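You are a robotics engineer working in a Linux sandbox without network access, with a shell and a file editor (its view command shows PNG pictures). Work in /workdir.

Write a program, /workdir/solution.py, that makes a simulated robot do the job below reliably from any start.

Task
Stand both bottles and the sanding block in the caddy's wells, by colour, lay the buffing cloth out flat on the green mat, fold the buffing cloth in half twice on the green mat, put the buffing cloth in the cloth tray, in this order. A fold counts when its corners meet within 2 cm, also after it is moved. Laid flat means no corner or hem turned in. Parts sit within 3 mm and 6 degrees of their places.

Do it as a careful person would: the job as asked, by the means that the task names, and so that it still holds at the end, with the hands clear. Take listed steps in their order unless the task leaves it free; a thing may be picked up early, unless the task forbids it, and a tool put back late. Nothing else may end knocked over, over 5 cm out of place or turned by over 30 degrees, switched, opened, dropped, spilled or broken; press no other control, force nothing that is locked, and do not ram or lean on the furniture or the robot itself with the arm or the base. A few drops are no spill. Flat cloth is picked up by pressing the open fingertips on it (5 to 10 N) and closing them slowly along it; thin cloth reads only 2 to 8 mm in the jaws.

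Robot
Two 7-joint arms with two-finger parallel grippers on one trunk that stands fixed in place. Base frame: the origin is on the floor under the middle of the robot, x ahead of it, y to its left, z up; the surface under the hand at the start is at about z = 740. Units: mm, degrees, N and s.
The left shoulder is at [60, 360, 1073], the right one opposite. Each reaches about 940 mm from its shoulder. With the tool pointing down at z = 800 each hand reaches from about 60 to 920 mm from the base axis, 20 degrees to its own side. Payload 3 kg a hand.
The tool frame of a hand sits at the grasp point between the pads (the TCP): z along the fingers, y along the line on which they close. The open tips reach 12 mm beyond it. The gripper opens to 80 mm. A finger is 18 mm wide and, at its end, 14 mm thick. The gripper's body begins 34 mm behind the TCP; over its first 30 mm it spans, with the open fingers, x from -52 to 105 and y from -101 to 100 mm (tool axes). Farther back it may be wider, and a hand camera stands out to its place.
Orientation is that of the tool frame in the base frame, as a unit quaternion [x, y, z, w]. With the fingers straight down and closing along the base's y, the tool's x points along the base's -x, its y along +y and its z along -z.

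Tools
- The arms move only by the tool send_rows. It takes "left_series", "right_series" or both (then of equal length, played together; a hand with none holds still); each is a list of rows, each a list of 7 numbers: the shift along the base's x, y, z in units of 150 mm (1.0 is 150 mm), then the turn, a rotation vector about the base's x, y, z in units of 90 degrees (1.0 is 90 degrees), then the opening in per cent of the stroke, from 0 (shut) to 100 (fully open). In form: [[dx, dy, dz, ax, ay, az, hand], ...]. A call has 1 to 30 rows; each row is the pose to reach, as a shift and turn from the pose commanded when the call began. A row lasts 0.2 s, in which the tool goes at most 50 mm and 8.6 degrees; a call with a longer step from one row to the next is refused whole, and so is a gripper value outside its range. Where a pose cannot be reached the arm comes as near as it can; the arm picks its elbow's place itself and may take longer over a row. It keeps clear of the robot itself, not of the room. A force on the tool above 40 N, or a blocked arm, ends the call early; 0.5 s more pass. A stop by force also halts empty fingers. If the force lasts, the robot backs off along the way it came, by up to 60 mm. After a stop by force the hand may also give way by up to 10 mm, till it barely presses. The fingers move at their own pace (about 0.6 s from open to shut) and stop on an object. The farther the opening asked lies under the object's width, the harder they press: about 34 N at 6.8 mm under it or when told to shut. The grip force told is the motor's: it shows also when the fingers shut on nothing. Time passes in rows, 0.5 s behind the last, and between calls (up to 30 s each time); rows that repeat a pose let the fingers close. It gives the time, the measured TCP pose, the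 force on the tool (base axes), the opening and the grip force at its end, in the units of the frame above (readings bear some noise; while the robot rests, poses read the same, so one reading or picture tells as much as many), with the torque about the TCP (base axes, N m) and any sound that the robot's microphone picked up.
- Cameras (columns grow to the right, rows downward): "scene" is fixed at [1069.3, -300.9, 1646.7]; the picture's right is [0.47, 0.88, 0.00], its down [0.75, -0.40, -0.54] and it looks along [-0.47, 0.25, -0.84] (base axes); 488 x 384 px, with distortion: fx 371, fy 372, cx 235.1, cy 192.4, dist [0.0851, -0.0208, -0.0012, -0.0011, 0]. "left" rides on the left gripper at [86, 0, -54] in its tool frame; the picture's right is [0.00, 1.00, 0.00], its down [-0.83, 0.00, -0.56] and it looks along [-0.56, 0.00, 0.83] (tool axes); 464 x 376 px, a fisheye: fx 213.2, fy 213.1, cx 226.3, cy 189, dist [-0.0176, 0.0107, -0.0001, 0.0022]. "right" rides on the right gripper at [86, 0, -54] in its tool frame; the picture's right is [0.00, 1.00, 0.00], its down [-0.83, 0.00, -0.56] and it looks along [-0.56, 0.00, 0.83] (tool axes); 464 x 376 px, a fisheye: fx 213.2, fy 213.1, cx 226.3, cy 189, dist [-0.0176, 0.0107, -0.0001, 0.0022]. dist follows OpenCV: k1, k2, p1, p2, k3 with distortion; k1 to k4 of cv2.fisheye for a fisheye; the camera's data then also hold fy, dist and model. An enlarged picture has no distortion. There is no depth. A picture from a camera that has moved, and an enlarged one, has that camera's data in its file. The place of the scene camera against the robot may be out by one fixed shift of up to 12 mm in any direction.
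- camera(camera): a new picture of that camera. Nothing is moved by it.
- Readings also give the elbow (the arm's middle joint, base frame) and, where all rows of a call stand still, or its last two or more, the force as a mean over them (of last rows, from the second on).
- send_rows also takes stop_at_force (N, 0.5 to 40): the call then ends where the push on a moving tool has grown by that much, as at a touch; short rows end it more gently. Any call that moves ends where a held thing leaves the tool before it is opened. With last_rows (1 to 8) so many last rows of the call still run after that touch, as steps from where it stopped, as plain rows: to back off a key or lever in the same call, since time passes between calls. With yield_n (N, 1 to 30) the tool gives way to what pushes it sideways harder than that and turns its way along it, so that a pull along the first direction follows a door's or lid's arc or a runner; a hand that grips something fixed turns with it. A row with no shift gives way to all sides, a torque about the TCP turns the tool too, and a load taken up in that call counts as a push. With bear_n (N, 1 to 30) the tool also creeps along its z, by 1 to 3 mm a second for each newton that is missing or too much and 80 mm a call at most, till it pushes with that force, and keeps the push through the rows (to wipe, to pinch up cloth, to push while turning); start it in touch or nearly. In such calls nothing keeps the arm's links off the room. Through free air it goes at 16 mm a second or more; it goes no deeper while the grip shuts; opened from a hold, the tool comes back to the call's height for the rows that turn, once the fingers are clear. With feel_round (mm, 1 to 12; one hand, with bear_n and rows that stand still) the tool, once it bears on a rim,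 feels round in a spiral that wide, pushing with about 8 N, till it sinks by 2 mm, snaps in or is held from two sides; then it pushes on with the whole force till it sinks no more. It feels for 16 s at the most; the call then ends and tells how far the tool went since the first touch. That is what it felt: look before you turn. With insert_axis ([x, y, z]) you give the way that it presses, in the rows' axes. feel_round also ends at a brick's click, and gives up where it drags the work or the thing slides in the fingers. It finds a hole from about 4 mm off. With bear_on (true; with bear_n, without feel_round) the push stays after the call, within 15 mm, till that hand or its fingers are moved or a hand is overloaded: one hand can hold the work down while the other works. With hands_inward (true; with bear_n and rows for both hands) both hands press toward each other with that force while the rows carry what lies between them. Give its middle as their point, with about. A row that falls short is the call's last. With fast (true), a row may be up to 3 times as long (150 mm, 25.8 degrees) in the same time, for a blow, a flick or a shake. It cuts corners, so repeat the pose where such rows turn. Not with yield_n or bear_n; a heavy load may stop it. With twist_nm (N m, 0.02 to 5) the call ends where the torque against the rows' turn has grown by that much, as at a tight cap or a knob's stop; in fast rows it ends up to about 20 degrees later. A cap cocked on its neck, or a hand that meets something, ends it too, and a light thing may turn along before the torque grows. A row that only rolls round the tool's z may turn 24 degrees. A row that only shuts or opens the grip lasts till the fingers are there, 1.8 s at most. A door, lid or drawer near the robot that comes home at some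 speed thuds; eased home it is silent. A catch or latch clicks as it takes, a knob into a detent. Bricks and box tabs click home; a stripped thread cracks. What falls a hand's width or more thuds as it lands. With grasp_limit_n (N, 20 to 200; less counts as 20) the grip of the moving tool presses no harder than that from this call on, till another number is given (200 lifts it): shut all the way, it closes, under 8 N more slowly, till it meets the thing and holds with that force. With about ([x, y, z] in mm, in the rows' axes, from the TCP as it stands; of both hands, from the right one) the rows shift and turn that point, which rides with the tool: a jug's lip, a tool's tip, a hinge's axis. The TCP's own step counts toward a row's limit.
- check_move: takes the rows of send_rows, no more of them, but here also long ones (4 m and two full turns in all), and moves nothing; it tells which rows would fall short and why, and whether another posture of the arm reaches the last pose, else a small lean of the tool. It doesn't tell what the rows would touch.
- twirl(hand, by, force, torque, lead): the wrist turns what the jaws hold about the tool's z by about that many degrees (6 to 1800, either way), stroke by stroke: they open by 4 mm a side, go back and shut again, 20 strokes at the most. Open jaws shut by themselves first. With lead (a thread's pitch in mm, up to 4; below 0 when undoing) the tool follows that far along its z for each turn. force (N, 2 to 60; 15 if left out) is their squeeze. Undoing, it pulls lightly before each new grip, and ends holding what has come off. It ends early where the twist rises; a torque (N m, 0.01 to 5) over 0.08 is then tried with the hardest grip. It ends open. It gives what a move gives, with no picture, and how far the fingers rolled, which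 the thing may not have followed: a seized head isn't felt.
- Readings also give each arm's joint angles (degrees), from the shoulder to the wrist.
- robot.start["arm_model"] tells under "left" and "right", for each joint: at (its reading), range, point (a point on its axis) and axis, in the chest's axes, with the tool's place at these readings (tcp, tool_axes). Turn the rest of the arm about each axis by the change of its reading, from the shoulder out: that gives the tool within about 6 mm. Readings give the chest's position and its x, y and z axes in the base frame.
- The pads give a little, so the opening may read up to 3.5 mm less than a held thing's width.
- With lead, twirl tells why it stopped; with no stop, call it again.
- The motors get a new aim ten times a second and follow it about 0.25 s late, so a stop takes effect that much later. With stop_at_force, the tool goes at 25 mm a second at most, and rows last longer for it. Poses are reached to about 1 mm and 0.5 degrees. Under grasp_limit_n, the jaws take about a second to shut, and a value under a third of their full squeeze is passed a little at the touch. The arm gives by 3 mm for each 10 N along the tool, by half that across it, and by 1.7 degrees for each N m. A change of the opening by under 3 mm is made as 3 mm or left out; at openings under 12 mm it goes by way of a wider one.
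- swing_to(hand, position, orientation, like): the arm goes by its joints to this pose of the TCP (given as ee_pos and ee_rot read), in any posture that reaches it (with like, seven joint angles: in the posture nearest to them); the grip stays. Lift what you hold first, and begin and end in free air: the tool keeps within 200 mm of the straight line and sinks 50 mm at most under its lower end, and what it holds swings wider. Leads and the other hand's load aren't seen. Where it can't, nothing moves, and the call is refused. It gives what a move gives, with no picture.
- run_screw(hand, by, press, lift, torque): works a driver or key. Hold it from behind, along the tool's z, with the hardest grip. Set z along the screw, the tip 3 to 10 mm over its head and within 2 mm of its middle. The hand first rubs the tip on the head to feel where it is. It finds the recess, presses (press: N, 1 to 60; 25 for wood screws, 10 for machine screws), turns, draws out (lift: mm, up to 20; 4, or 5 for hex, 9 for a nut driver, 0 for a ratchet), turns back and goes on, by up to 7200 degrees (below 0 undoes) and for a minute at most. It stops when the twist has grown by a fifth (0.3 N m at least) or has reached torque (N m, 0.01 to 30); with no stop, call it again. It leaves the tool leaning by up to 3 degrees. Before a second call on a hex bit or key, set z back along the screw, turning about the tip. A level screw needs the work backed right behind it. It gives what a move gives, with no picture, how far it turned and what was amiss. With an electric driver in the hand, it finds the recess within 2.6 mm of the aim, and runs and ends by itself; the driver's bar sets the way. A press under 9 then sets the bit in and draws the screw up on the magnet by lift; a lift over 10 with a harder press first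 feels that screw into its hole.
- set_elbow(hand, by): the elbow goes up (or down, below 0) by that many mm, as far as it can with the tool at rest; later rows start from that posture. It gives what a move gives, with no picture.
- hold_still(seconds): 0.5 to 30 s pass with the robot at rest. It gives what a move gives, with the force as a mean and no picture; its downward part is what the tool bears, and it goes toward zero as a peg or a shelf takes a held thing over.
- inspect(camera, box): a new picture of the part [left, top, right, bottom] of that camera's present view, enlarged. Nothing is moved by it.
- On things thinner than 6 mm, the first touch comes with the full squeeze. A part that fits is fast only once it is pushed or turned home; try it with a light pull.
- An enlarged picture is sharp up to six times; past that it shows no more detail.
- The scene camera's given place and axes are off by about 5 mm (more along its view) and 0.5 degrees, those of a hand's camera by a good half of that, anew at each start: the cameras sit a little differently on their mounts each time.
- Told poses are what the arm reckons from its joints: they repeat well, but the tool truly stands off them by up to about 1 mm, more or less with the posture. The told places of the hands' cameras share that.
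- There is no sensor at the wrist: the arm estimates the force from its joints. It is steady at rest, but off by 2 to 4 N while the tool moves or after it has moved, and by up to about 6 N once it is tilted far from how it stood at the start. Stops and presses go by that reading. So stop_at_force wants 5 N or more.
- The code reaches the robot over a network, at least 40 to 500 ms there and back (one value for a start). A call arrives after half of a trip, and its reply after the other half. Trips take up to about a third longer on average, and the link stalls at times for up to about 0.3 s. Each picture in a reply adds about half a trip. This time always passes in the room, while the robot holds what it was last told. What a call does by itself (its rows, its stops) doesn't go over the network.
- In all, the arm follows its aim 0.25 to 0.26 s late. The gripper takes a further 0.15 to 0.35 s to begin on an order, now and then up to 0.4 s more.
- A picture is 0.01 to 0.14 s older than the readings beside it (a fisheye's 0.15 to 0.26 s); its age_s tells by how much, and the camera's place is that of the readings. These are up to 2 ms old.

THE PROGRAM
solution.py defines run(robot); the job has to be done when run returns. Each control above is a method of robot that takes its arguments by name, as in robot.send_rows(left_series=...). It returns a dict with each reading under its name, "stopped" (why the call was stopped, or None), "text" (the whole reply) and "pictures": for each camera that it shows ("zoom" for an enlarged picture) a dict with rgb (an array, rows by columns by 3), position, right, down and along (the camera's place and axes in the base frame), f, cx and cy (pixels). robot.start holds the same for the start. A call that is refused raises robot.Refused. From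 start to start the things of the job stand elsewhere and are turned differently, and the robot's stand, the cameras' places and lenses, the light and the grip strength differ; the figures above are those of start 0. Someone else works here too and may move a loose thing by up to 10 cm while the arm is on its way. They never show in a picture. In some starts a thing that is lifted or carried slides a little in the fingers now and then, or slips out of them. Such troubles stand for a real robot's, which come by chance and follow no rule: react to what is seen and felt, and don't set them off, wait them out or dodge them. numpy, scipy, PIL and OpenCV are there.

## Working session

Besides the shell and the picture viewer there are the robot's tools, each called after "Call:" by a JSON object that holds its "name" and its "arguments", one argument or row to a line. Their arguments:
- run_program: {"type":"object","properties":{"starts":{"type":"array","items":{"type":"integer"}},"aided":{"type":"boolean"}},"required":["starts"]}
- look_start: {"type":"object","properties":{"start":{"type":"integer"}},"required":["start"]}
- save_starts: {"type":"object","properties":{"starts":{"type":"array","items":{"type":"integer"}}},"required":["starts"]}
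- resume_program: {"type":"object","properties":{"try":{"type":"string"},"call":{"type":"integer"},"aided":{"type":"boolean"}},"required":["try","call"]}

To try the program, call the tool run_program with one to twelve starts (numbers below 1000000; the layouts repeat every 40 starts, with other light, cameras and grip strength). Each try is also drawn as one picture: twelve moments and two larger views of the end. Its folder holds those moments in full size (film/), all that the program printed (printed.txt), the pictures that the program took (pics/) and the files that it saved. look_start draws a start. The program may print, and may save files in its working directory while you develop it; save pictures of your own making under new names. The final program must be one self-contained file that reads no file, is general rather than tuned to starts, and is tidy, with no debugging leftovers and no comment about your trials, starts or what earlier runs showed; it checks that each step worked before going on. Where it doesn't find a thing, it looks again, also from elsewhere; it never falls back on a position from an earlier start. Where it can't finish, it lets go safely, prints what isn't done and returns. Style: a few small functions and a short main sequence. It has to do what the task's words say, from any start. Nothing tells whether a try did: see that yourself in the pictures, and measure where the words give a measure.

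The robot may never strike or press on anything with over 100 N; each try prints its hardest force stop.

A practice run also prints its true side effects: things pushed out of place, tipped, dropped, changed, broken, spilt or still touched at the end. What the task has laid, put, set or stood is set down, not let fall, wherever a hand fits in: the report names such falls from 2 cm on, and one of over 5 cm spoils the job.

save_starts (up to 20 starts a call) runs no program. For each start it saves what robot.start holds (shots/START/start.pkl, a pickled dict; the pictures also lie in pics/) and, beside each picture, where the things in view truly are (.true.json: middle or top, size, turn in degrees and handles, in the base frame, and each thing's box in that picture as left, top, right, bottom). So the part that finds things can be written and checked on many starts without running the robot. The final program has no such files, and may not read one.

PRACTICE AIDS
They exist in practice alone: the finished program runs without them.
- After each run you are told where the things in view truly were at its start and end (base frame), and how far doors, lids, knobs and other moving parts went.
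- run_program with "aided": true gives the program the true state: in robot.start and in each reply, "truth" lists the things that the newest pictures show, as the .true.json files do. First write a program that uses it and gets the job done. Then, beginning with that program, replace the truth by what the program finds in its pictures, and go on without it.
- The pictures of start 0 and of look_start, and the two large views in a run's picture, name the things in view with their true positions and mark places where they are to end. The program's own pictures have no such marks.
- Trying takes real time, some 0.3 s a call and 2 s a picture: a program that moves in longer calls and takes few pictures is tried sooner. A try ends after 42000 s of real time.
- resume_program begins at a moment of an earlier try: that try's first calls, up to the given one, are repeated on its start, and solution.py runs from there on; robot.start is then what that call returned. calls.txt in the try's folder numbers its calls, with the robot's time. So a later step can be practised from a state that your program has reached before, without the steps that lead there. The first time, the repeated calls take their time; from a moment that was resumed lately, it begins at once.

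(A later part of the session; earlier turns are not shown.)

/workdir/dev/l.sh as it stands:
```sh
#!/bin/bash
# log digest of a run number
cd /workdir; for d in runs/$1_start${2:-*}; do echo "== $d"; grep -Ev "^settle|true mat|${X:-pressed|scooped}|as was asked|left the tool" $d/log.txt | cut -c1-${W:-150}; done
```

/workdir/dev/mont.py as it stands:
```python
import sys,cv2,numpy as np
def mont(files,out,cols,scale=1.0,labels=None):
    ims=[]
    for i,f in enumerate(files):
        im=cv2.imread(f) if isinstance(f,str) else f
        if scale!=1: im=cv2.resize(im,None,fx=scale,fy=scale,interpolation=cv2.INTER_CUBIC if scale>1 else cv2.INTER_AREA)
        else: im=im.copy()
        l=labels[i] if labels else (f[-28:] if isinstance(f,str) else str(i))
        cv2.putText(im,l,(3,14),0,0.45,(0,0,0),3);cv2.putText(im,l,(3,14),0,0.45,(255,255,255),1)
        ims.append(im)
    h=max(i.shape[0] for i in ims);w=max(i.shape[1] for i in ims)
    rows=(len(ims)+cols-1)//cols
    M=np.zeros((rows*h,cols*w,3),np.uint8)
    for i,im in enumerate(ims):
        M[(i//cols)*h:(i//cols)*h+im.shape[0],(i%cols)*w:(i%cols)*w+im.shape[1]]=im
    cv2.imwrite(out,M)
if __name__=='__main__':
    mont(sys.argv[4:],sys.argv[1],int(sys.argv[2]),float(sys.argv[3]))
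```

View /workdir/dev/m1.png

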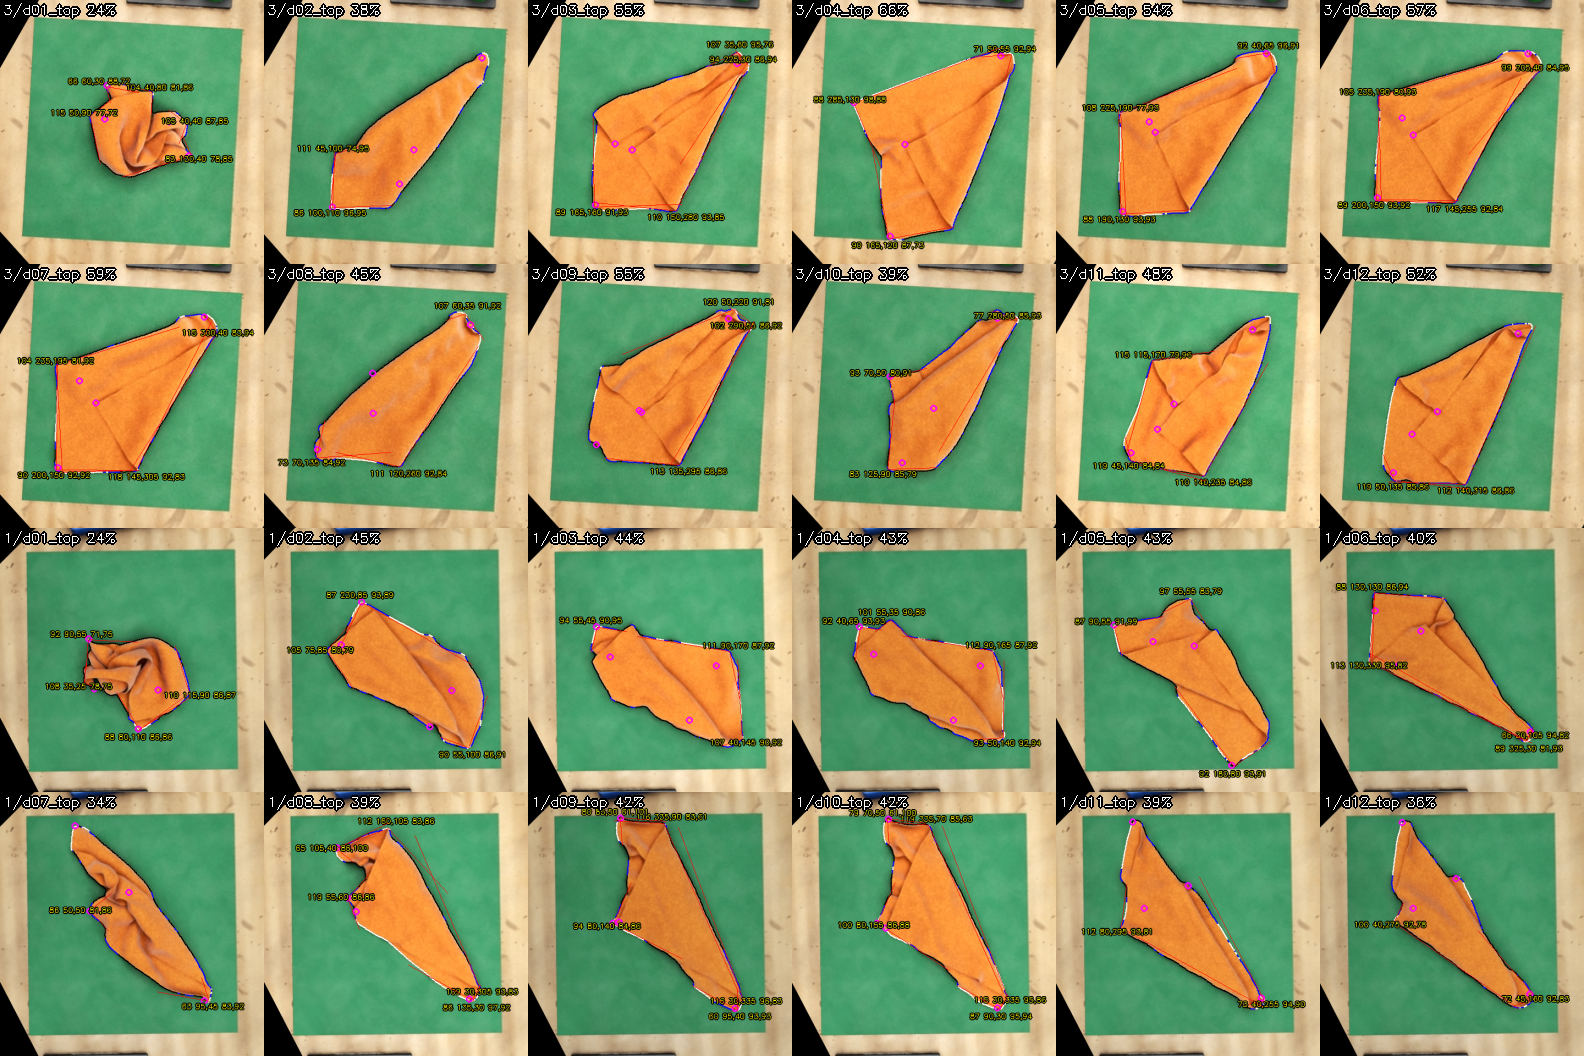

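```bash
cd /workdir && ls runs/069_start3 runs/069_start3/film | head -60; sed -n '143,153p' runs/069_start3/calls.txt | cut -c1-300; W=210 X="pressed|quad" dev/l.sh 069 4; grep -n settle runs/069_start3/log.txt | tail -5
```

```text
runs/069_start3:
calls.txt
d01_top.pkl
d02_top.pkl
d03_top.pkl
d04_top.pkl
d05_top.pkl
d06_top.pkl
d07_top.pkl
d08_top.pkl
d09_top.pkl
d10_top.pkl
d11_top.pkl
d12_top.pkl
film
film.png
log.txt
pics
printed.txt
solution.py

runs/069_start3/film:
00_0s.png
01_24s.png
02_47s.png
03_67s.png
04_99s.png
05_122s.png
06_160s.png
07_188s.png
08_238s.png
09_280s.png
10_351s.png
11_397s.png
143 369.3 s send_rows
144 374.0 s send_rows
145 376.2 s send_rows
146 379.3 s send_rows
147 380.4 s send_rows
148 384.2 s send_rows
149 388.1 s send_rows
150 393.3 s send_rows
151 395.0 s send_rows
152 396.8 s send_rows
== runs/069_start4
mat left [694.6, -16.5, 740.0, -4.0] 0.99 [-2.88, -0.87, 2.68, 0.03, -0.51, -0.08]
mat right [694.6, -17.0, 740.0, -4.5] 0.96 [0.37, -0.31, -7.5, 0.2, -0.07, 0.18]
d01_top t 35.4 call 19 [79.9, 79.9] [[630, 94, 743], [582, 19, 763], [744, 19, 743], [751, 83, 754]] 0.23
  -> trail_by_tip 362 [[625.7, 96.0, 754.0, -154.4, -0.0, -0.0, 50.0], [0.4, -0.9]]
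  shut [0.0] call 26
d02_top t 72.4 call 31 [79.9, 79.9] [[602, 103, 743], [579, 13, 757], [745, 19, 743], [752, 83, 754]] 0.24
  -> trail_by_tip 360 [[757.8, -3.8, 756.4, -104.0, -4.8, -19.4, 50.0], [-1.0, 0.2]]
  shut [6.7] call 37
  call 39 left hand out of reach, approached as far as the arm can: row 21 (row 21: the arm is stretched; short by 14.0 mm and 0.0 degrees)
d03_top t 114.6 call 44 [78.1, 79.9] [[612, 86, 748], [620, -1, 743], [836, -143, 747], [785, 53, 743]] 0.42
  -> trail_by_tip 246 [[629.9, 78.3, 754.0, 58.7, 0.0, 0.0, 50.0], [0.9, -0.5]]
  shut [2.2] call 49
d04_top t 140.6 call 55 [78.1, 79.9] [[815, -179, 764], [706, 6, 743], [591, 130, 758], [568, -37, 743]] 0.45
  -> trail_by_tip 225 [[818.2, -169.5, 754.0, 26.0, 0.0, 0.0, 50.0], [-0.4, 0.9]]
  shut [1.9] call 60
d05_top t 167.9 call 66 [78.1, 79.9] [[823, -153, 762], [664, 31, 743], [516, 105, 743], [665, 63, 757]] 0.42
  -> trail_by_tip 271 [[813.1, -152.2, 754.0, 67.9, 0.0, 0.0, 50.0], [-0.9, 0.4]]
  shut [2.6] call 71
d06_top t 196.9 call 77 [78.1, 79.5] [[832, -170, 755], [696, 42, 743], [494, 61, 746], [666, 47, 751]] 0.49
  -> trail_by_tip 257 [[822.9, -160.1, 756.4, 47.3, 13.6, 14.7, 50.0], [-0.7, 0.7]]
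  shut [7.0] call 82
d07_top t 221.5 call 87 [78.1, 79.5] [[841, -169, 754], [702, 43, 743], [501, 52, 746], [676, 40, 750]] 0.49
  -> trail_by_tip 251 [[829.4, -161.7, 756.4, 53.8, 11.8, 16.1, 50.0], [-0.8, 0.6]]
  shut [2.2] call 92
d08_top t 250.1 call 98 [78.1, 79.9] [[819, -162, 761], [671, 38, 743], [569, 107, 747], [606, 11, 769]] 0.38
  -> trail_by_tip 279 [[582.4, 94.5, 754.0, 46.8, 0.0, 0.0, 50.0], [0.7, -0.7]]
  shut [8.1] call 103
d09_top t 272.7 call 108 [78.1, 79.9] [[810, -162, 762], [671, 38, 743], [568, 109, 746], [600, 16, 767]] 0.39
  -> trail_by_tip 266 [[579.6, 95.1, 754.0, 39.2, 0.0, 0.0, 50.0], [0.6, -0.8]]
  shut [1.9] call 113
d10_top t 299.5 call 119 [78.1, 79.9] [[548, 18, 751], [734, -14, 747], [765, -194, 762], [620, 41, 750]] 0.36
  -> trail_by_tip 251 [[796.1, -169.5, 754.0, 70.9, 0.0, 0.0, 50.0], [-0.9, 0.3]]
  shut [2.6] call 124
d11_top t 331.0 call 130 [78.1, 79.5] [[634, 137, 743], [664, -63, 743], [777, -166, 760], [688, 39, 750]] 0.33
  -> trail_by_tip 250 [[648.5, 123.5, 754.0, 47.5, 0.0, 0.0, 50.0], [0.7, -0.7]]
  shut [7.8] call 135
  STOP call 136 stopped in row 13 (left hand): the force on the tool passed its limit at 40 N (the readings are from after the stop); the commanded pose is now the measured one
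d12_top t 361.8 call 142 [78.1, 79.9] [[601, 56, 782], [668, 31, 743], [605, 2, 743], [535, 75, 749]] 0.21
  -> trail_by_tip 341 [[692.8, 74.5, 754.0, -43.9, 0.0, -0.0, 50.0], [-0.7, -0.7]]
  shut [2.6] call 148
  call 150 left hand out of reach, approached as far as the arm can: row 21 (row 21: the arm is stretched; short by 14.0 mm and 0.0 degrees)
2:settle left [40.4, -22.0, -31.1, 120.6, -11.2, 78.4, 13.2] -> [4.0, -18.2, -0.2, 120.7, -0.1, 77.3, 3.9] 2.0 None
3:settle right [-8.3, 1.3, 35.8, 118.0, 0.3, 42.8, -152.8] -> [-8.3, 1.3, 35.8, 118.0, 0.3, 42.8, -152.7] 2.7 None
4:settle right [5.9, 23.7, 25.7, 98.8, -12.0, 57.2, -69.1] -> [19.2, 22.0, 10.4, 98.9, -4.5, 56.5, -73.8] 1.3 None
```

View /workdir/runs/069_start3/film.png

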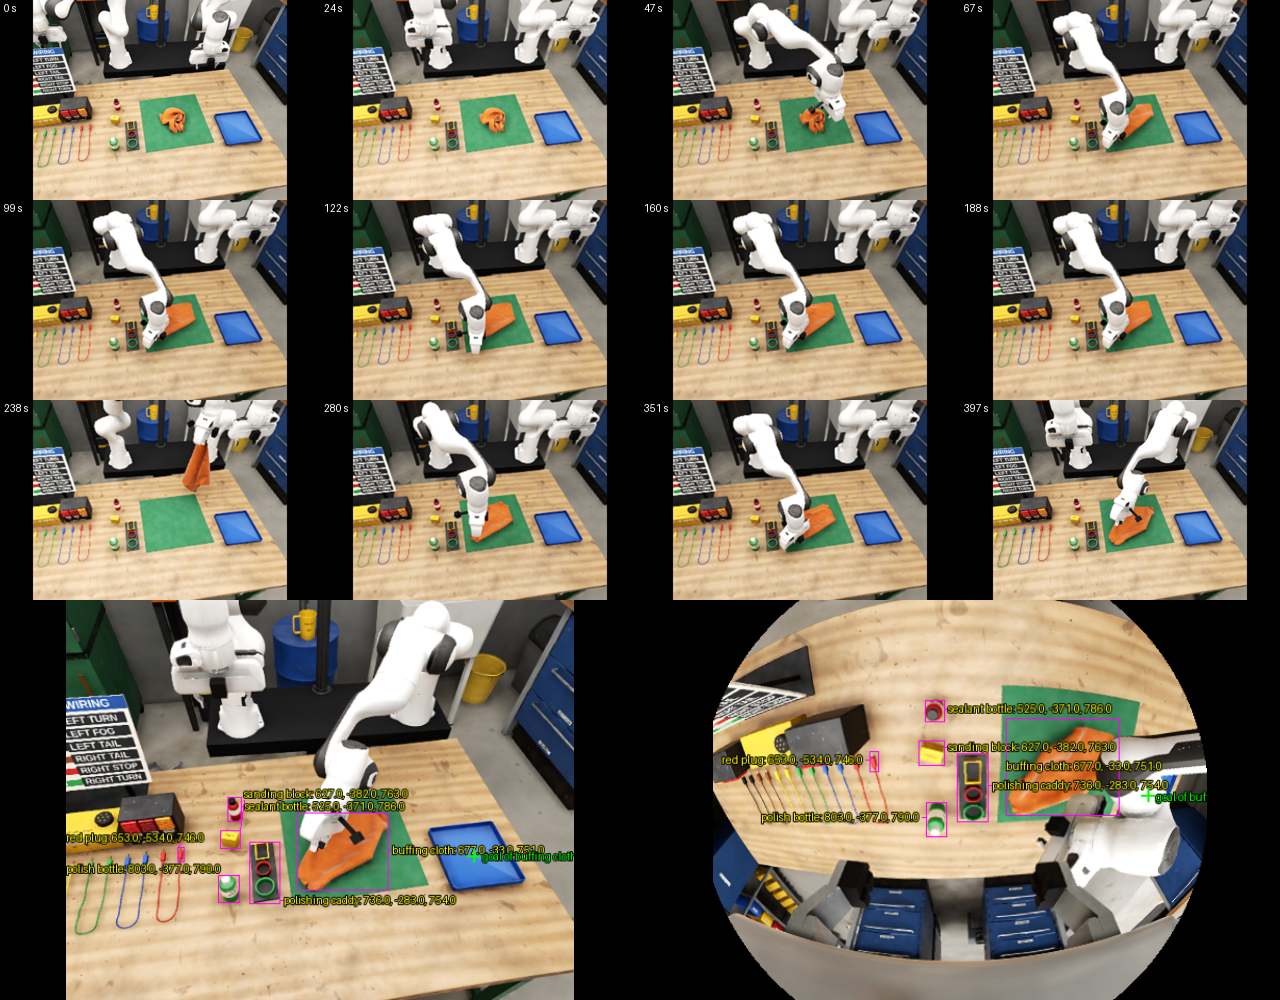

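```bash
cd /workdir && SC=0.62 COLS=5 python3 dev/vt.py runs/069_start0/d0[3-9]* runs/069_start0/d1* runs/069_start4/d0[3-6]*
```

```text
(no output)
```

View /workdir/dev/m1.png

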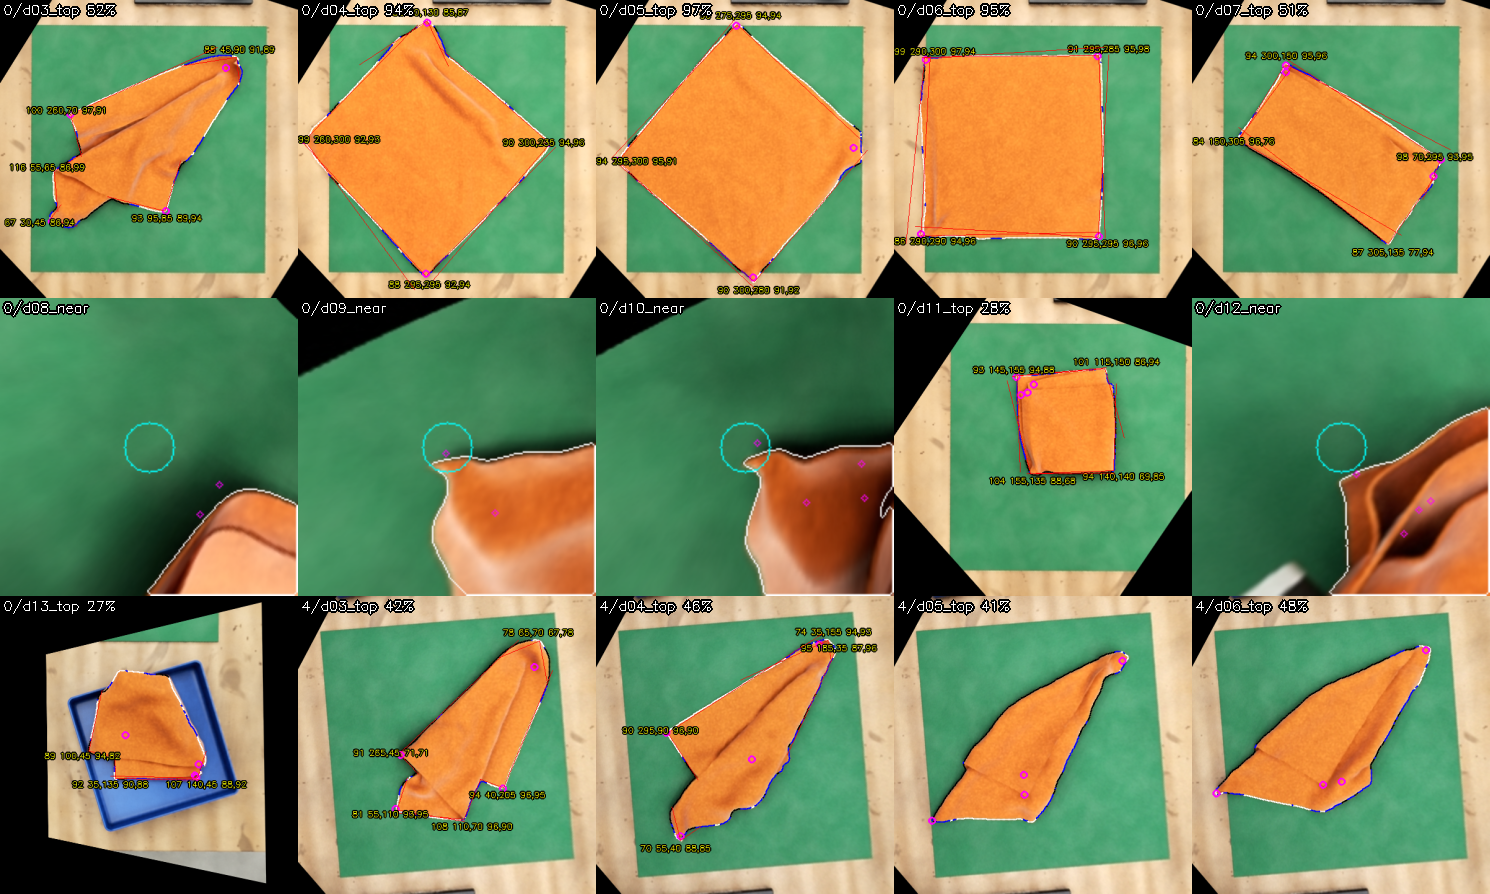

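```bash
cd /workdir && grep -E "pressed|shut|STOP" runs/069_start0/log.txt | cut -c1-90 | paste - - | head -20; grep -hE "pressed|shut" runs/069_start4/log.txt | paste - - ; cat src/b_see.py
```

```text
  STOP call 24 stopped in row 12 (left hand): the force on the tool changed by as much as 	  pressed [(6.8, 5.6)]
  shut [2.3] call 26	  pressed [(1.5, 7.2)]
  STOP call 38 stopped in row 4 (right hand): the held thing left the tool; the commanded 	  shut [2.1] call 39
  STOP call 49 stopped in row 9 (left hand): the force on the tool changed by as much as w	  pressed [(2.9, 6.0), (1.9, 7.0)]
  shut [1.7, 1.7] call 53	  STOP call 65 stopped in row 9 (left hand): the force on the tool changed by as much as w
  pressed [(1.8, 2.9), (1.4, 6.5)]	  STOP call 69 stopped in row 2 (left hand): the force on the tool passed its limit at 50 
  shut [6.5, 2.9] call 70	  STOP call 83 stopped in row 10 (right hand): the force on the tool changed by as much as
  pressed [(1.3, 7.8), (1.8, 14.1)]	  STOP call 86 stopped in row 4 (right hand): the force on the tool passed its limit at 69
  shut [2.5, 2.9] call 87	  STOP call 100 stopped in row 7 (left hand): the force on the tool changed by as much as 
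  STOP call 101 stopped in row 6 (right hand): the force on the tool changed by as much as	  pressed [(2.1, 6.5), (1.6, 7.5)]
  STOP call 104 stopped in row 3 (left hand): the held thing left the tool; the commanded 	  shut [2.5, 10.8] call 105
  pressed [(0.1, 7.1), (0.2, 7.7)]	  shut [6.1, 2.5] call 123
  pressed [(0.3, 7.0)]	  shut [4.8] call 145
  pressed [(7.3, 6.1)]	  shut [0.0] call 26
  pressed [(1.7, 7.2)]	  shut [6.7] call 37
  pressed [(1.6, 7.1)]	  shut [2.2] call 49
  pressed [(2.1, 6.7)]	  shut [1.9] call 60
  pressed [(2.4, 7.0)]	  shut [2.6] call 71
  pressed [(1.7, 7.3)]	  shut [7.0] call 82
  pressed [(1.4, 6.3)]	  shut [2.2] call 92
  pressed [(3.3, 8.0)]	  shut [8.1] call 103
  pressed [(3.2, 9.2)]	  shut [1.9] call 113
  pressed [(3.2, 5.2)]	  shut [2.6] call 124
  pressed [(2.3, 7.8)]	  shut [7.8] call 135
  pressed [(4.9, 7.1)]	  shut [2.6] call 148


# ---------------------------------------------------------------- cameras

def project(cam, points):
    d = np.atleast_2d(np.asarray(points, float)) - cam['position']
    x, y, z = d @ cam['right'], d @ cam['down'], d @ cam['along']
    k = cam.get('dist')
    if k is not None and cam.get('model') == 'fisheye':
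        r = np.hypot(x, y) + 1e-9
        t = np.arctan2(r, z)
        scale = t * np.polyval([k[3], k[2], k[1], k[0], 1], t * t) / r
        a, b = x * scale, y * scale
    else:
        a, b = x / np.maximum(z, 1), y / np.maximum(z, 1)
        if k is not None:
            r2 = np.minimum(a * a + b * b, 2.0)
            scale = np.polyval([k[4], k[1], k[0], 1], r2)
            a, b = (a * scale + 2 * k[2] * a * b + k[3] * (r2 + 2 * a * a),
                    b * scale + k[2] * (r2 + 2 * b * b) + 2 * k[3] * a * b)
    return np.stack([cam['f'] * a + cam['cx'], cam.get('fy', cam['f']) * b + cam['cy']], 1)


def turned(cam, turn, position):
    return dict(cam, position=position, **{a: turn.apply(np.array(cam[a])) for a in ('right', 'down', 'along')})


def remounted(cam, mount):
    """A hand's camera shifted (mm) and turned (degrees) in the tool's axes."""
    shift, turn = cam['tool'].apply(np.reshape(mount, (2, 3)))
    return turned(cam, Rot.from_rotvec(turn, degrees=True), cam['position'] + shift)


def picture(rig, hand, points=None):
    """A picture of a hand's camera; with points, an enlarged one of the part that holds them."""
    if points is None:
        cam = rig.robot.camera(camera=hand)['pictures'][hand]
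    else:
        start = rig.robot.start
        whole = turned(start['pictures'][hand], rig.rot(hand) * Rot.from_quat(start[hand + '_ee_rot']).inv(),
                       rig.pos(hand) + rig.rot(hand).apply(LENS))
        size, uv = np.array(whole['rgb'].shape[1::-1]), project(whole, points)
        low, high = np.clip(uv.min(0), 0, size - 24), np.clip(uv.max(0) + 1, 24, size)
        box = [int(v) for v in (*low, *np.maximum(high, low + 24))]
        cam = rig.robot.inspect(camera=hand, box=box)['pictures']['zoom']
    return remounted(dict(cam, tool=rig.rot(hand)), rig.mount[hand])


def view_pose(target, distance, yaw, lean=(0, 0)):
    """A pose that has the target in the part of the hand camera's picture that the fingers leave free."""
    q = pose((0, 0), 0, yaw, lean)
    sight = np.array([-np.sin(np.radians(18)), 0, np.cos(np.radians(18))])
    q[:3] = np.asarray(target) - tool_rot(q).apply(LENS + distance * sight)
    return q


def hsv(rgb):
    """Hue in degrees, saturation and value from 0 to 1."""
    return cv2.split(cv2.cvtColor(rgb.astype(np.float32) / 255, cv2.COLOR_RGB2HSV))


class Plan:
    """A picture laid onto a level plane: a square map round a point."""

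    def __init__(self, cam, centre, half, z, grain=1.0):
        self.cam, self.grain, self.origin = cam, grain, np.asarray(centre[:2], float) - half
        steps = np.arange(0, 2 * half, grain)
        self.x, self.y = np.meshgrid(self.origin[0] + steps, self.origin[1] + steps)
        self.points = np.stack([self.x.ravel(), self.y.ravel(), np.full(self.x.size, z)], 1)
        uv = project(cam, self.points).astype(np.float32).reshape(*self.x.shape, 2)
        height, width = cam['rgb'].shape[:2]
        self.seen = (uv[..., 0] >= 0) & (uv[..., 0] <= width - 1) & (uv[..., 1] >= 0) & (uv[..., 1] <= height - 1)
        self.rgb = cv2.remap(cam['rgb'], uv, None, cv2.INTER_LINEAR)

    def place(self, pixels):
        return self.origin + np.asarray(pixels, float).reshape(-1, 2) * self.grain

    def sample(self, image, xy):
        return ndimage.map_coordinates(image, ((np.atleast_2d(xy) - self.origin) / self.grain).T[::-1],
                                       order=1, mode='nearest')


# ---------------------------------------------------------------- finding rigid things

def box_body(length, width, low, high):
    return np.array([[a * length / 2, b * width / 2, z] for a in (-1, 1) for b in (-1, 1) for z in (low, high)])


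def round_body(diameter, low, high):
    return np.array([[*way(a) * diameter / 2, z] for a in range(0, 360, 10) for z in (low, high)])


def put(body, place):
    """A body's points at a place: x, y, z and the turn about the vertical."""
    c, s = way(place[3])
    return body @ np.array([[c, s, 0], [-s, c, 0], [0, 0, 1]]) + place[:3]


def colour_mask(rgb, colour):
    hue, sat, val = hsv(cv2.GaussianBlur(rgb, (0, 0), 0.6))
    if colour == 'dark':
        return (val < 0.16) | ((val < 0.68) & (sat < np.maximum(0.2, 0.75 - 1.2 * val)))
    if colour == 'yellow':      # pale in the light, a deep brown in the shade
        return (hue > np.minimum(16 + 28 * val, 33)) & (hue < 70) & (sat > np.clip(1.5 - hue / 50, 0.35, 0.72)) & (val > 0.1)
    middle, spread, least = {'green': (135, 45, 0.25), 'blue': (215, 25, 0.3), 'red': (354, 17, 0.45)}[colour]
    return (np.abs(wrap(hue - middle)) < spread) & (sat > least) & (val > 0.08)


def find_edges(cam, mask, body, place, reach, count=64):
    """Follows a convex body's silhouette and finds the border of its colour within reach (mm) of it.
    Returns the body's points, and for each the line in the picture that it should fall on, scaled to mm."""
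    uv = project(cam, put(body, place))
    hull = cv2.convexHull(uv.astype(np.float32), returnPoints=False)[:, 0]
    hull = np.r_[hull, hull[0]]
    sides = np.diff(uv[hull], axis=0)
    run = np.r_[0, np.cumsum(np.linalg.norm(sides, axis=1))]
    marks = (np.arange(count) + 0.5) * run[-1] / count
    own = np.stack([np.interp(marks, run, c) for c in body[hull].T], 1)
    normal = sides[np.searchsorted(run, marks) - 1][:, ::-1] * [1, -1]
    normal /= np.linalg.norm(normal, axis=1, keepdims=True)
    scale = norm(put(body, place).mean(0) - cam['position']) / cam['f']
    steps = np.arange(-reach / scale - 2, reach / scale + 2, 0.5)
    between = steps[:-1] + 0.25
    start = project(cam, put(own, place))
    lines = (start[:, None] + steps[:, None] * normal[:, None]).astype(np.float32)
    inside = cv2.remap(mask.astype(np.float32), lines, None, cv2.INTER_LINEAR, borderMode=cv2.BORDER_REPLICATE) > 0.5
    border = inside[:, :-1] & ~inside[:, 1:] & (np.abs(between) <= reach / scale)
    nearest = between[np.where(border, np.abs(between), np.inf).argmin(1)]
    shades = cv2.remap(cam['rgb'].astype(np.float32), lines, None, cv2.INTER_LINEAR)
    weight = ((np.diff(shades, axis=1) ** 2).sum(2) + 1e-6) * (np.abs(between - nearest[:, None]) <= 1.5)
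    offset = (normal * start).sum(1) + weight @ between / weight.sum(1)
    found = border.any(1)
    return own[found], scale * normal[found], scale * offset[found]


def fit(views, place, reaches=(12, 6, 3), with_mount=False):
    """Fits bodies that share one place to pictures, if asked together with the camera's mount.
    views: (camera, mask, body). Returns the place, the share of the silhouettes found there, and the mount."""
    views = [(cam, ndimage.binary_fill_holes(mask), body) for cam, mask, body in views]
    trust = np.array([1e-3, 1e-3, 1e-2, 0.5, 0.5, 0.5, 5, 5, 5])[:9 if with_mount else 3]

    def unpack(x):
        cams = [remounted(cam, x[3:]) if with_mount else cam for cam, _, _ in views]
        return np.asarray(place, float) + [x[0], x[1], 0, x[2]], cams

    def misfit(x):
        at, cams = unpack(x)
        return np.concatenate([(project(cam, put(own, at)) * normal).sum(1) - offset
                               for cam, (own, normal, offset) in zip(cams, edges)])

    x = np.zeros(len(trust))
    for reach in reaches:
        at, cams = unpack(x)
        edges = [find_edges(cam, mask, body, at, reach) for cam, (_, mask, body) in zip(cams, views)]
        x = optimize.least_squares(lambda x: np.r_[trust * x, np.arctan(misfit(x) * 2 / reach) * reach / 2],
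                                   x, max_nfev=20).x
    at, cams = unpack(x)
    tolerance = max(1.5, 1.3 * norm(at[:3] - cams[0]['position']) / cams[0]['f'])
    return at, (np.abs(misfit(x)) < tolerance).sum() / (64 * len(views)), x[3:]


def find_sheet(cams, colour, size, z):
    """A rectangular patch of one colour and about this size, from the camera that is nearest to it."""
    found = []
    for cam in cams:
        plan = Plan(cam, (680, 0), 800, z, 2.5)
        mask = ndimage.binary_opening(colour_mask(plan.rgb, colour), iterations=3)
        for contour in cv2.findContours(mask.astype(np.uint8), cv2.RETR_EXTERNAL, cv2.CHAIN_APPROX_SIMPLE)[0]:
            points = plan.place(contour).astype(np.float32)
            centre, sides, angle = cv2.minAreaRect(points)
            if max(abs(s / size - 1) for s in sides) < 0.14 and cv2.contourArea(points) > 0.6 * size ** 2:
                found.append((norm(centre - cam['position'][:2]), Rect(centre, angle, sides)))
    return min(found, key=lambda f: f[0])[1] if found else None


def survey(rig):
    """Finds the mat and the tray from high above."""
    mat = tray = None
    for shift in ((0, 0), (90, -90), (-70, 60)):
        rig.move({h: [changed(rig.aim[h], z=CLEAR), changed(parked(h), xy=parked(h)[:2] + shift * np.array([1, SIDE[h]]))]
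                  for h in HANDS}, hold=1)
        cams = [picture(rig, h) for h in HANDS]
        mat = mat or find_sheet(cams, 'green', 380, MAT)
        tray = tray or find_sheet(cams, 'blue', TRAY_SIZE, TRAY_RIM - 6)
        if mat and tray:
            return mat, tray
    raise Failed('the tray was not found' if mat else 'the mat was not found')
```

```bash
cd /workdir && ls shots | tr '\n' ' '; python3 - <<'E'
import json,glob,numpy as np
for s in range(20):
    T={}
    for f in glob.glob(f'shots/{s}/pics/*.true.json'):
        d=json.load(open(f)); d=d if isinstance(d,list) else d.get('things',d)
        for t in d: T.setdefault(t['name'],{}).update(t)
    m=T['green mat']; c=np.array(m['top'][:2]); a=np.radians((m['yaw']+45)%90-45); A=np.array([[np.cos(a),np.sin(a)],[-np.sin(a),np.cos(a)]])
    out=[]
    for n,t in T.items():
        p=t.get('centre',t.get('top'))
        if p is None or n in('green mat','buffing cloth'): continue
        l=A@(np.array(p[:2])-c)
        if abs(l[1])<420 and abs(l[0])<500: out.append(f"{n[:9]}{l.round().astype(int).tolist()}")
    print(s,c.round().astype(int),round(np.degrees(a)),' '.join(o for o in out if not o.startswith(('polish b','sealant','sanding'))))
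E
```

```text
0 1 10 11 12 13 14 15 16 17 18 19 2 3 4 5 6 7 8 9 0 [609 -15] 0 cloth tra[82, 368] polishing[71, -270]
1 [676  40] 0 cloth tra[-22, -344]
2 [634  75] 2 cloth tra[-21, 354] polishing[68, -271]
3 [650 -18] 3 cloth tra[116, 363]
4 [695 -17] -4 cloth tra[-74, -365] polishing[-69, 271]
5 [686  50] -4 cloth tra[64, 338] polishing[69, -271]
6 [ 748 -235] -14 cloth tra[33, -366] polishing[-71, 270]
7 [705  66] 6 cloth tra[34, 372]
8 [728 127] 10 cloth tra[-124, -355] polishing[-68, 270]
9 [695 104] 8 cloth tra[-54, -349]
10 [627  96] -3 cloth tra[51, 325] polishing[67, -271]
11 [698 151] -2 cloth tra[48, 375]
12 [680   2] 2 cloth tra[-42, -345] polishing[-71, 271]
13 [638  34] -2 cloth tra[162, 324] polishing[71, -270]
14 [709 166] -9 cloth tra[57, 348] polishing[72, -269]
15 [724  32] 8 cloth tra[6, 359] polishing[69, -270]
16 [739 107] 11 cloth tra[-94, -358]
17 [ 688 -132] -5 cloth tra[-23, -344] polishing[-72, 270]
18 [653  34] 7 cloth tra[16, 355] polishing[69, -270]
19 [613  19] -1 cloth tra[50, 372] polishing[70, -270]
```

```bash
cd /workdir && cat src/c2_parts.py; cat dev/b.sh dev/t7.py
```

```text
# ---------------------------------------------------------------- filling the caddy

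PLAY = 22.0             # by which the open fingers are wider than a part
SLIDE = 21.0            # room under a carried part, which may slide in the fingers


def holding(hand, shape, place, yaw, tilt, depth):
    """The pose that holds a part at a place; the fingers tilt about the line on which they close."""
    width = shape.size[1 if shape.round or abs(wrap(yaw - place[3], 180)) < 45 else 0]
    return pose(place, place[2] + shape.top - depth, yaw_for(hand, place, yaw), tilt * way(yaw), width + PLAY)


def easiest(hand, poses, obstacles):
    return min(((awkwardness(hand, q, obstacles), q) for q in poses), key=lambda e: e[0])


def best_grasp(hand, part, seat, obstacles):
    """The cost and the two poses of the best way to take a part and to seat it."""
    shape, options = part.shape, []
    grips = [(range(0, 360, 15), d) for d in (28, 21)] if shape.round else [((0, 180), 9), ((90, 270), 9)]
    for tilt in (0, -12, 12, -24, 24, -36, 36, -45, -54):
        if options and min(o[0] for o in options) < abs(tilt) / 3:
            break
        for rank, (turns, depth) in enumerate(grips):
            (first, take), (second, give) = (
                easiest(hand, [holding(hand, shape, p, p[3] + turn, tilt, depth) for turn in turns], obstacles)
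                for p in (part.place, seat))
            options.append((first + second + abs(tilt) / 3 + 8 * rank, take, give))
    return min(options, key=lambda o: o[0])


def surroundings(part, parts, caddy, clutter, seated=()):
    """Points over all that stands round a part, with some of the others thought of as seated."""
    others = [p for p in parts if p is not part]
    return np.vstack([clutter] + [put(p.sleeve[1::2], caddy) for p in others]
                     + [put(p.shape.skin, p.seat(caddy) if p in seated else p.place) for p in others])


def next_part(hand, parts, loose, caddy, clutter):
    """Picks the order that leaves the hand most room. Returns its first part with its cost and poses."""
    orders = [[(p, frozenset(order[:i])) for i, p in enumerate(order)] for order in itertools.permutations(loose)]
    plans = {(p, done): best_grasp(hand, p, p.seat(caddy), surroundings(p, parts, caddy, clutter, done))
             for p, done in set(itertools.chain(*orders))}
    order = min(orders, key=lambda steps: sum(plans[s][0] for s in steps))
    log('order', [(s[0].name, round(plans[s][0])) for s in order])
    return (order[0][0], *plans[order[0]])


def grips(rig, hand, q):
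    """Whether the fingers press on a thing as wide as the one that a pose was made for."""
    return abs(rig.opening(hand) + 1 - (q[6] - PLAY)) < 5 and rig.read[hand + '_gripper_force'] > 8


def take_part(rig, hand, part, q):
    """Hovers over a part, makes sure that it is still there, and grips it."""
    rig.move({hand: [changed(q, z=BENCH + 290), changed(q, z=BENCH + 180)]})
    if not rig.move({hand: [changed(q, z=BENCH + part.shape.top + 28)]}, hold=2, exact=True, stop_at_force=12):
        cam = picture(rig, hand)
        score, place = fit_part(cam, colour_mask(cam['rgb'], part.colour), part.shape, part.place)
        turn = 0 if part.shape.round else place[3] - part.place[3]
        log('hover', part.name, (place - part.place).round(1), round(score, 2), q.round())
        dbg_pic(rig, 'hover')
        q = changed(q, xy=put(q[:3] - part.place[:3], [*place[:3], turn])[:2], yaw=q[3] + turn,
                    lean=q[4:6] @ way(q[3]) * way(q[3] + turn))
        if (score > 0.5 and norm(place[:2] - part.place[:2]) < 14
                and not rig.move({hand: [q]}, step=20, exact=True, stop_at_force=10)):
            rig.grip([hand], [q[6] - PLAY + 4, 0, 0])
            log('grip', rig.opening(hand), rig.read[hand + '_gripper_force'], rig.pos(hand))
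            if grips(rig, hand, q):
                return True
            rig.grip([hand], [q[6]])
    rig.rise(hand, BENCH + 180)
    return False


def carry_way(start, goal, vias, obstacles):
    """Poses that carry an upright part by way of some points, no higher than what is in the way calls for."""
    corners = np.array([start[:2], *vias, goal[:2]])
    run = np.r_[0, np.cumsum(np.linalg.norm(np.diff(corners, axis=0), axis=1))]
    tilt, foot = goal[4:6] @ way(goal[3]), min(start[2], goal[2])
    path, lifts = [], []
    for t in np.linspace(0, 1, 3 + int(max(abs(goal[3] - start[3]) / 7, run[-1] / 22))):
        yaw = start[3] + t * (goal[3] - start[3])
        q = pose([np.interp(t * run[-1], run, c) for c in corners.T], foot, yaw, tilt * way(yaw), 0)
        lift = max([BENCH, *obstacles[np.linalg.norm(obstacles[:, :2] - q[:2], axis=1) < 42, 2]]) - BENCH + SLIDE
        while lift < 130 and clearance(changed(q, z=foot + lift, gap=goal[6] - PLAY), obstacles) < 9:
            lift += 12
        path.append(q)
        lifts.append(min(lift, 150))
    lifts[0], lifts[-1] = max(lifts[0], start[2] - foot), max(lifts[-1], WELL_RIM - BENCH + SLIDE)
    return [changed(q, z=foot + lift) for q, lift in zip(path, ndimage.maximum_filter1d(lifts, 3))]


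def lower_part(rig, hand, goal):
    """Lowers the held part till it stands, feeling for the hole if it meets a rim. Tells whether it went down."""
    def height():
        return rig.pos(hand)[2] - goal[2]

    if rig.move({hand: [changed(goal, z=goal[2] + 20 + SLIDE, gap=0)]}, step=20, exact=True) or not grips(rig, hand, goal):
        return False
    rig.move({hand: [changed(goal, z=goal[2] - 2, gap=0)]}, step=5, exact=True, stop_at_force=8)
    log('seat', (rig.pos(hand) - goal[:3]).round(1), rig.read[hand + '_ft_force'])
    for _ in range(2):
        if 3 < height() < 19 and grips(rig, hand, goal):
            rig.move({hand: [changed(rig.measured(hand, 0), z=goal[2] - 1)]}, step=3, exact=True, stop_at_force=10)
            log('pushed', (rig.pos(hand) - goal[:3]).round(1))
    if 13 < height() < 26 and grips(rig, hand, goal):
        rig.grip([hand], [0] * 3, bear_n=10, feel_round=6, insert_axis=[0, 0, -1])
        log('felt', (rig.pos(hand) - goal[:3]).round(1))
    return height() <= 13


def release_part(rig, hand):
    rig.grip([hand], [min(rig.opening(hand) + 16, 80)])
    rig.rise(hand, max(rig.pos(hand)[2], BENCH + 170))


def seat_part(rig, hand, part, take, give, beside, obstacles):
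    """Takes a part into its well from the side; one that will not go in is stood back on the bench."""
    if not take_part(rig, hand, part, take):
        return
    start, gate = rig.aim[hand], give[:2] + 75 * beside
    detour = 90 * left_of(unit(gate - start[:2]))
    path = min((carry_way(start, give, vias, obstacles) for vias in
                ([], [gate], *([(start[:2] + gate) / 2 + k * detour, gate] for k in (-1, 1)))),
               key=lambda poses: sum(q[2] - start[2] + 10 for q in poses))
    stopped = rig.move({hand: path}, step=28, exact=True)
    log('carried', [int(q[2] - start[2]) for q in path], rig.opening(hand))
    if (stopped or not lower_part(rig, hand, give)) and grips(rig, hand, give):
        reached = np.argmin([norm(q[:2] - rig.pos(hand)[:2]) for q in path])
        rig.move({hand: [changed(q, z=q[2] + 10) for q in path[reached::-1]]}, step=28, exact=True)
        rig.move({hand: [start]}, step=5, exact=True, stop_at_force=8)
    part.dropped |= not grips(rig, hand, give)
    release_part(rig, hand)


def stand_up(rig, hand, part, obstacles):
    """Takes a fallen part near its top, turns it upright and sets it down."""
    shape, place = part.shape, part.place
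    reach = shape.size[0] / 2 - 9
    xy, low, high = place[:2] + reach * way(place[3]), max(shape.top / 2, shape.top - 9 - 20 * (len(shape.pieces) > 1)), shape.size[0] - 9
    spots = [xy] + [xy + 60 * way(a) for a in range(0, 360, 60)]
    options = []
    for flip, tilt in itertools.product((1, -1), (10, 20, 28, 36, 45)):
        yaw, gap = place[3] + 90 - 90 * flip, shape.size[1] + PLAY
        after = flip * min(90 - tilt, 62 if high < 50 else 80)
        take = pose(xy, BENCH + low, yaw_for(hand, xy, yaw), -flip * tilt * way(yaw), gap)
        cost, give = easiest(hand, [pose(s, BENCH + high + 1, yaw_for(hand, s, a), after * way(a), gap)
                                    for s in spots if np.linalg.norm(obstacles[:, :2] - s, axis=1).min() > 55 or s is xy
                                    for a in heading(flip * outward(hand, s)) + np.arange(-60, 61, 20)], obstacles)
        options.append((cost + awkwardness(hand, take, obstacles) + 0.3 * abs(after) + 90 - tilt - abs(after), take, give))
    cost, take, give = min(options, key=lambda o: o[0])
    log('stand up', round(cost), take.round(), give.round())
    if cost < 300 and take_part(rig, hand, part, take):
        take = rig.aim[hand]
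        tilts = np.linspace(take[4:6] @ way(take[3]), give[4:6] @ way(give[3]), 20)
        path = [changed(q, z=BENCH + 210, lean=t * way(q[3]), gap=0) for q, t in zip(np.linspace(take, give, 20), tilts)]
        if not rig.move({hand: path + [changed(give, z=give[2] + 70, gap=0)]}, exact=True):
            rig.move({hand: [changed(give, z=give[2] - 3, gap=0)]}, step=5, exact=True, stop_at_force=6)
        log('stood', rig.pos(hand) - give[:3])
        release_part(rig, hand)


def fill_caddy(rig, mat, tray):
    """Stands the three parts in their wells. Returns points all over the filled caddy."""
    side = -np.sign(mat.local(tray.centre)[1])
    hand, around = 'left' if side > 0 else 'right', mat.at(0, side * 310)
    parts = make_parts()
    loose, misses, calibrated = parts, 0, False
    for attempt in range(16):
        cam = look_over_parts(rig, hand, around, misses)
        dbg_pic(rig, 'wide')
        caddy = spot_caddy(cam, parts, around)
        misses += 1
        if misses > 7:
            break
        if caddy is None:
            continue
        around = (mat.at(0, side * 330) + caddy[:2]) / 2
        if not calibrated:
            calibrated = calibrate(rig, hand, parts, caddy)
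            cam = remounted(cam, rig.mount[hand])
        caddy, loose = check_caddy(rig, hand, parts, caddy)
        sleeves = np.vstack([put(p.sleeve[1::2], caddy) for p in parts])
        if not loose:
            return np.vstack([put(p.shape.skin, p.place) for p in parts] + [sleeves])
        if not all(spot_part(cam, p, caddy) for p in loose):
            continue
        misses, clutter = 0, spot_clutter(cam, caddy, mat)
        if parts[0] in loose and parts[0].dropped:
            find_block_top(rig, hand, parts[0])
        rig.settle(hand, ELBOW_IN)
        fallen, upright = ([p for p in loose if p.shape.fallen == state] for state in (True, False))
        part, cost, take, give = next_part(hand, parts, upright, caddy, clutter) if upright else [np.inf] * 4
        if fallen and cost > 100:
            part = fallen[attempt % len(fallen)]
        obstacles = np.vstack([surroundings(part, parts, caddy, clutter), sleeves])
        if part.shape.fallen:
            stand_up(rig, hand, part, obstacles)
        else:
            seat_part(rig, hand, part, take, give, side * mat.axes[1], obstacles)
    raise Failed('not in the caddy: ' + ', '.join(p.name for p in loose))
#!/bin/bash
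cd /workdir; cat $(ls src/[a-y]*.py) dev/dbg.py "$@" > solution.py; python3 -c "import solution"
import sys,pickle,glob,time; sys.path.insert(0,'.')
from solution import *
import solution; solution.log=print
obs=np.array([[680,-285,848.]])
for f in sorted(glob.glob('runs/018_start0/d*top.pkl'))[:4]+glob.glob('runs/059_start0/d*top.pkl'):
    cam,t,c,m=pickle.load(open(f,'rb'))[:4]; mat=Rect(*m); v=ClothView(Plan(cam,c,275,744),mat); q=Quad(v.outline); t0=time.time()
    o=sorted(itertools.chain(*(k(mat,v,obs) for k in (whole_hem_options,part_hem_options,tip_options))),key=lambda o:o[0])
    print(v.whole,lies_flat(mat,q),[(round(a),b.__name__[9:]) for a,b,_ in o[:3]],len(o),round(time.time()-t0,2))
t0=time.time(); print(drape_cost(mat,obs,mat.centre,125,270),zigzag_cost(mat,obs,mat.at(-130,0),90,'left','left'),time.time()-t0)
```

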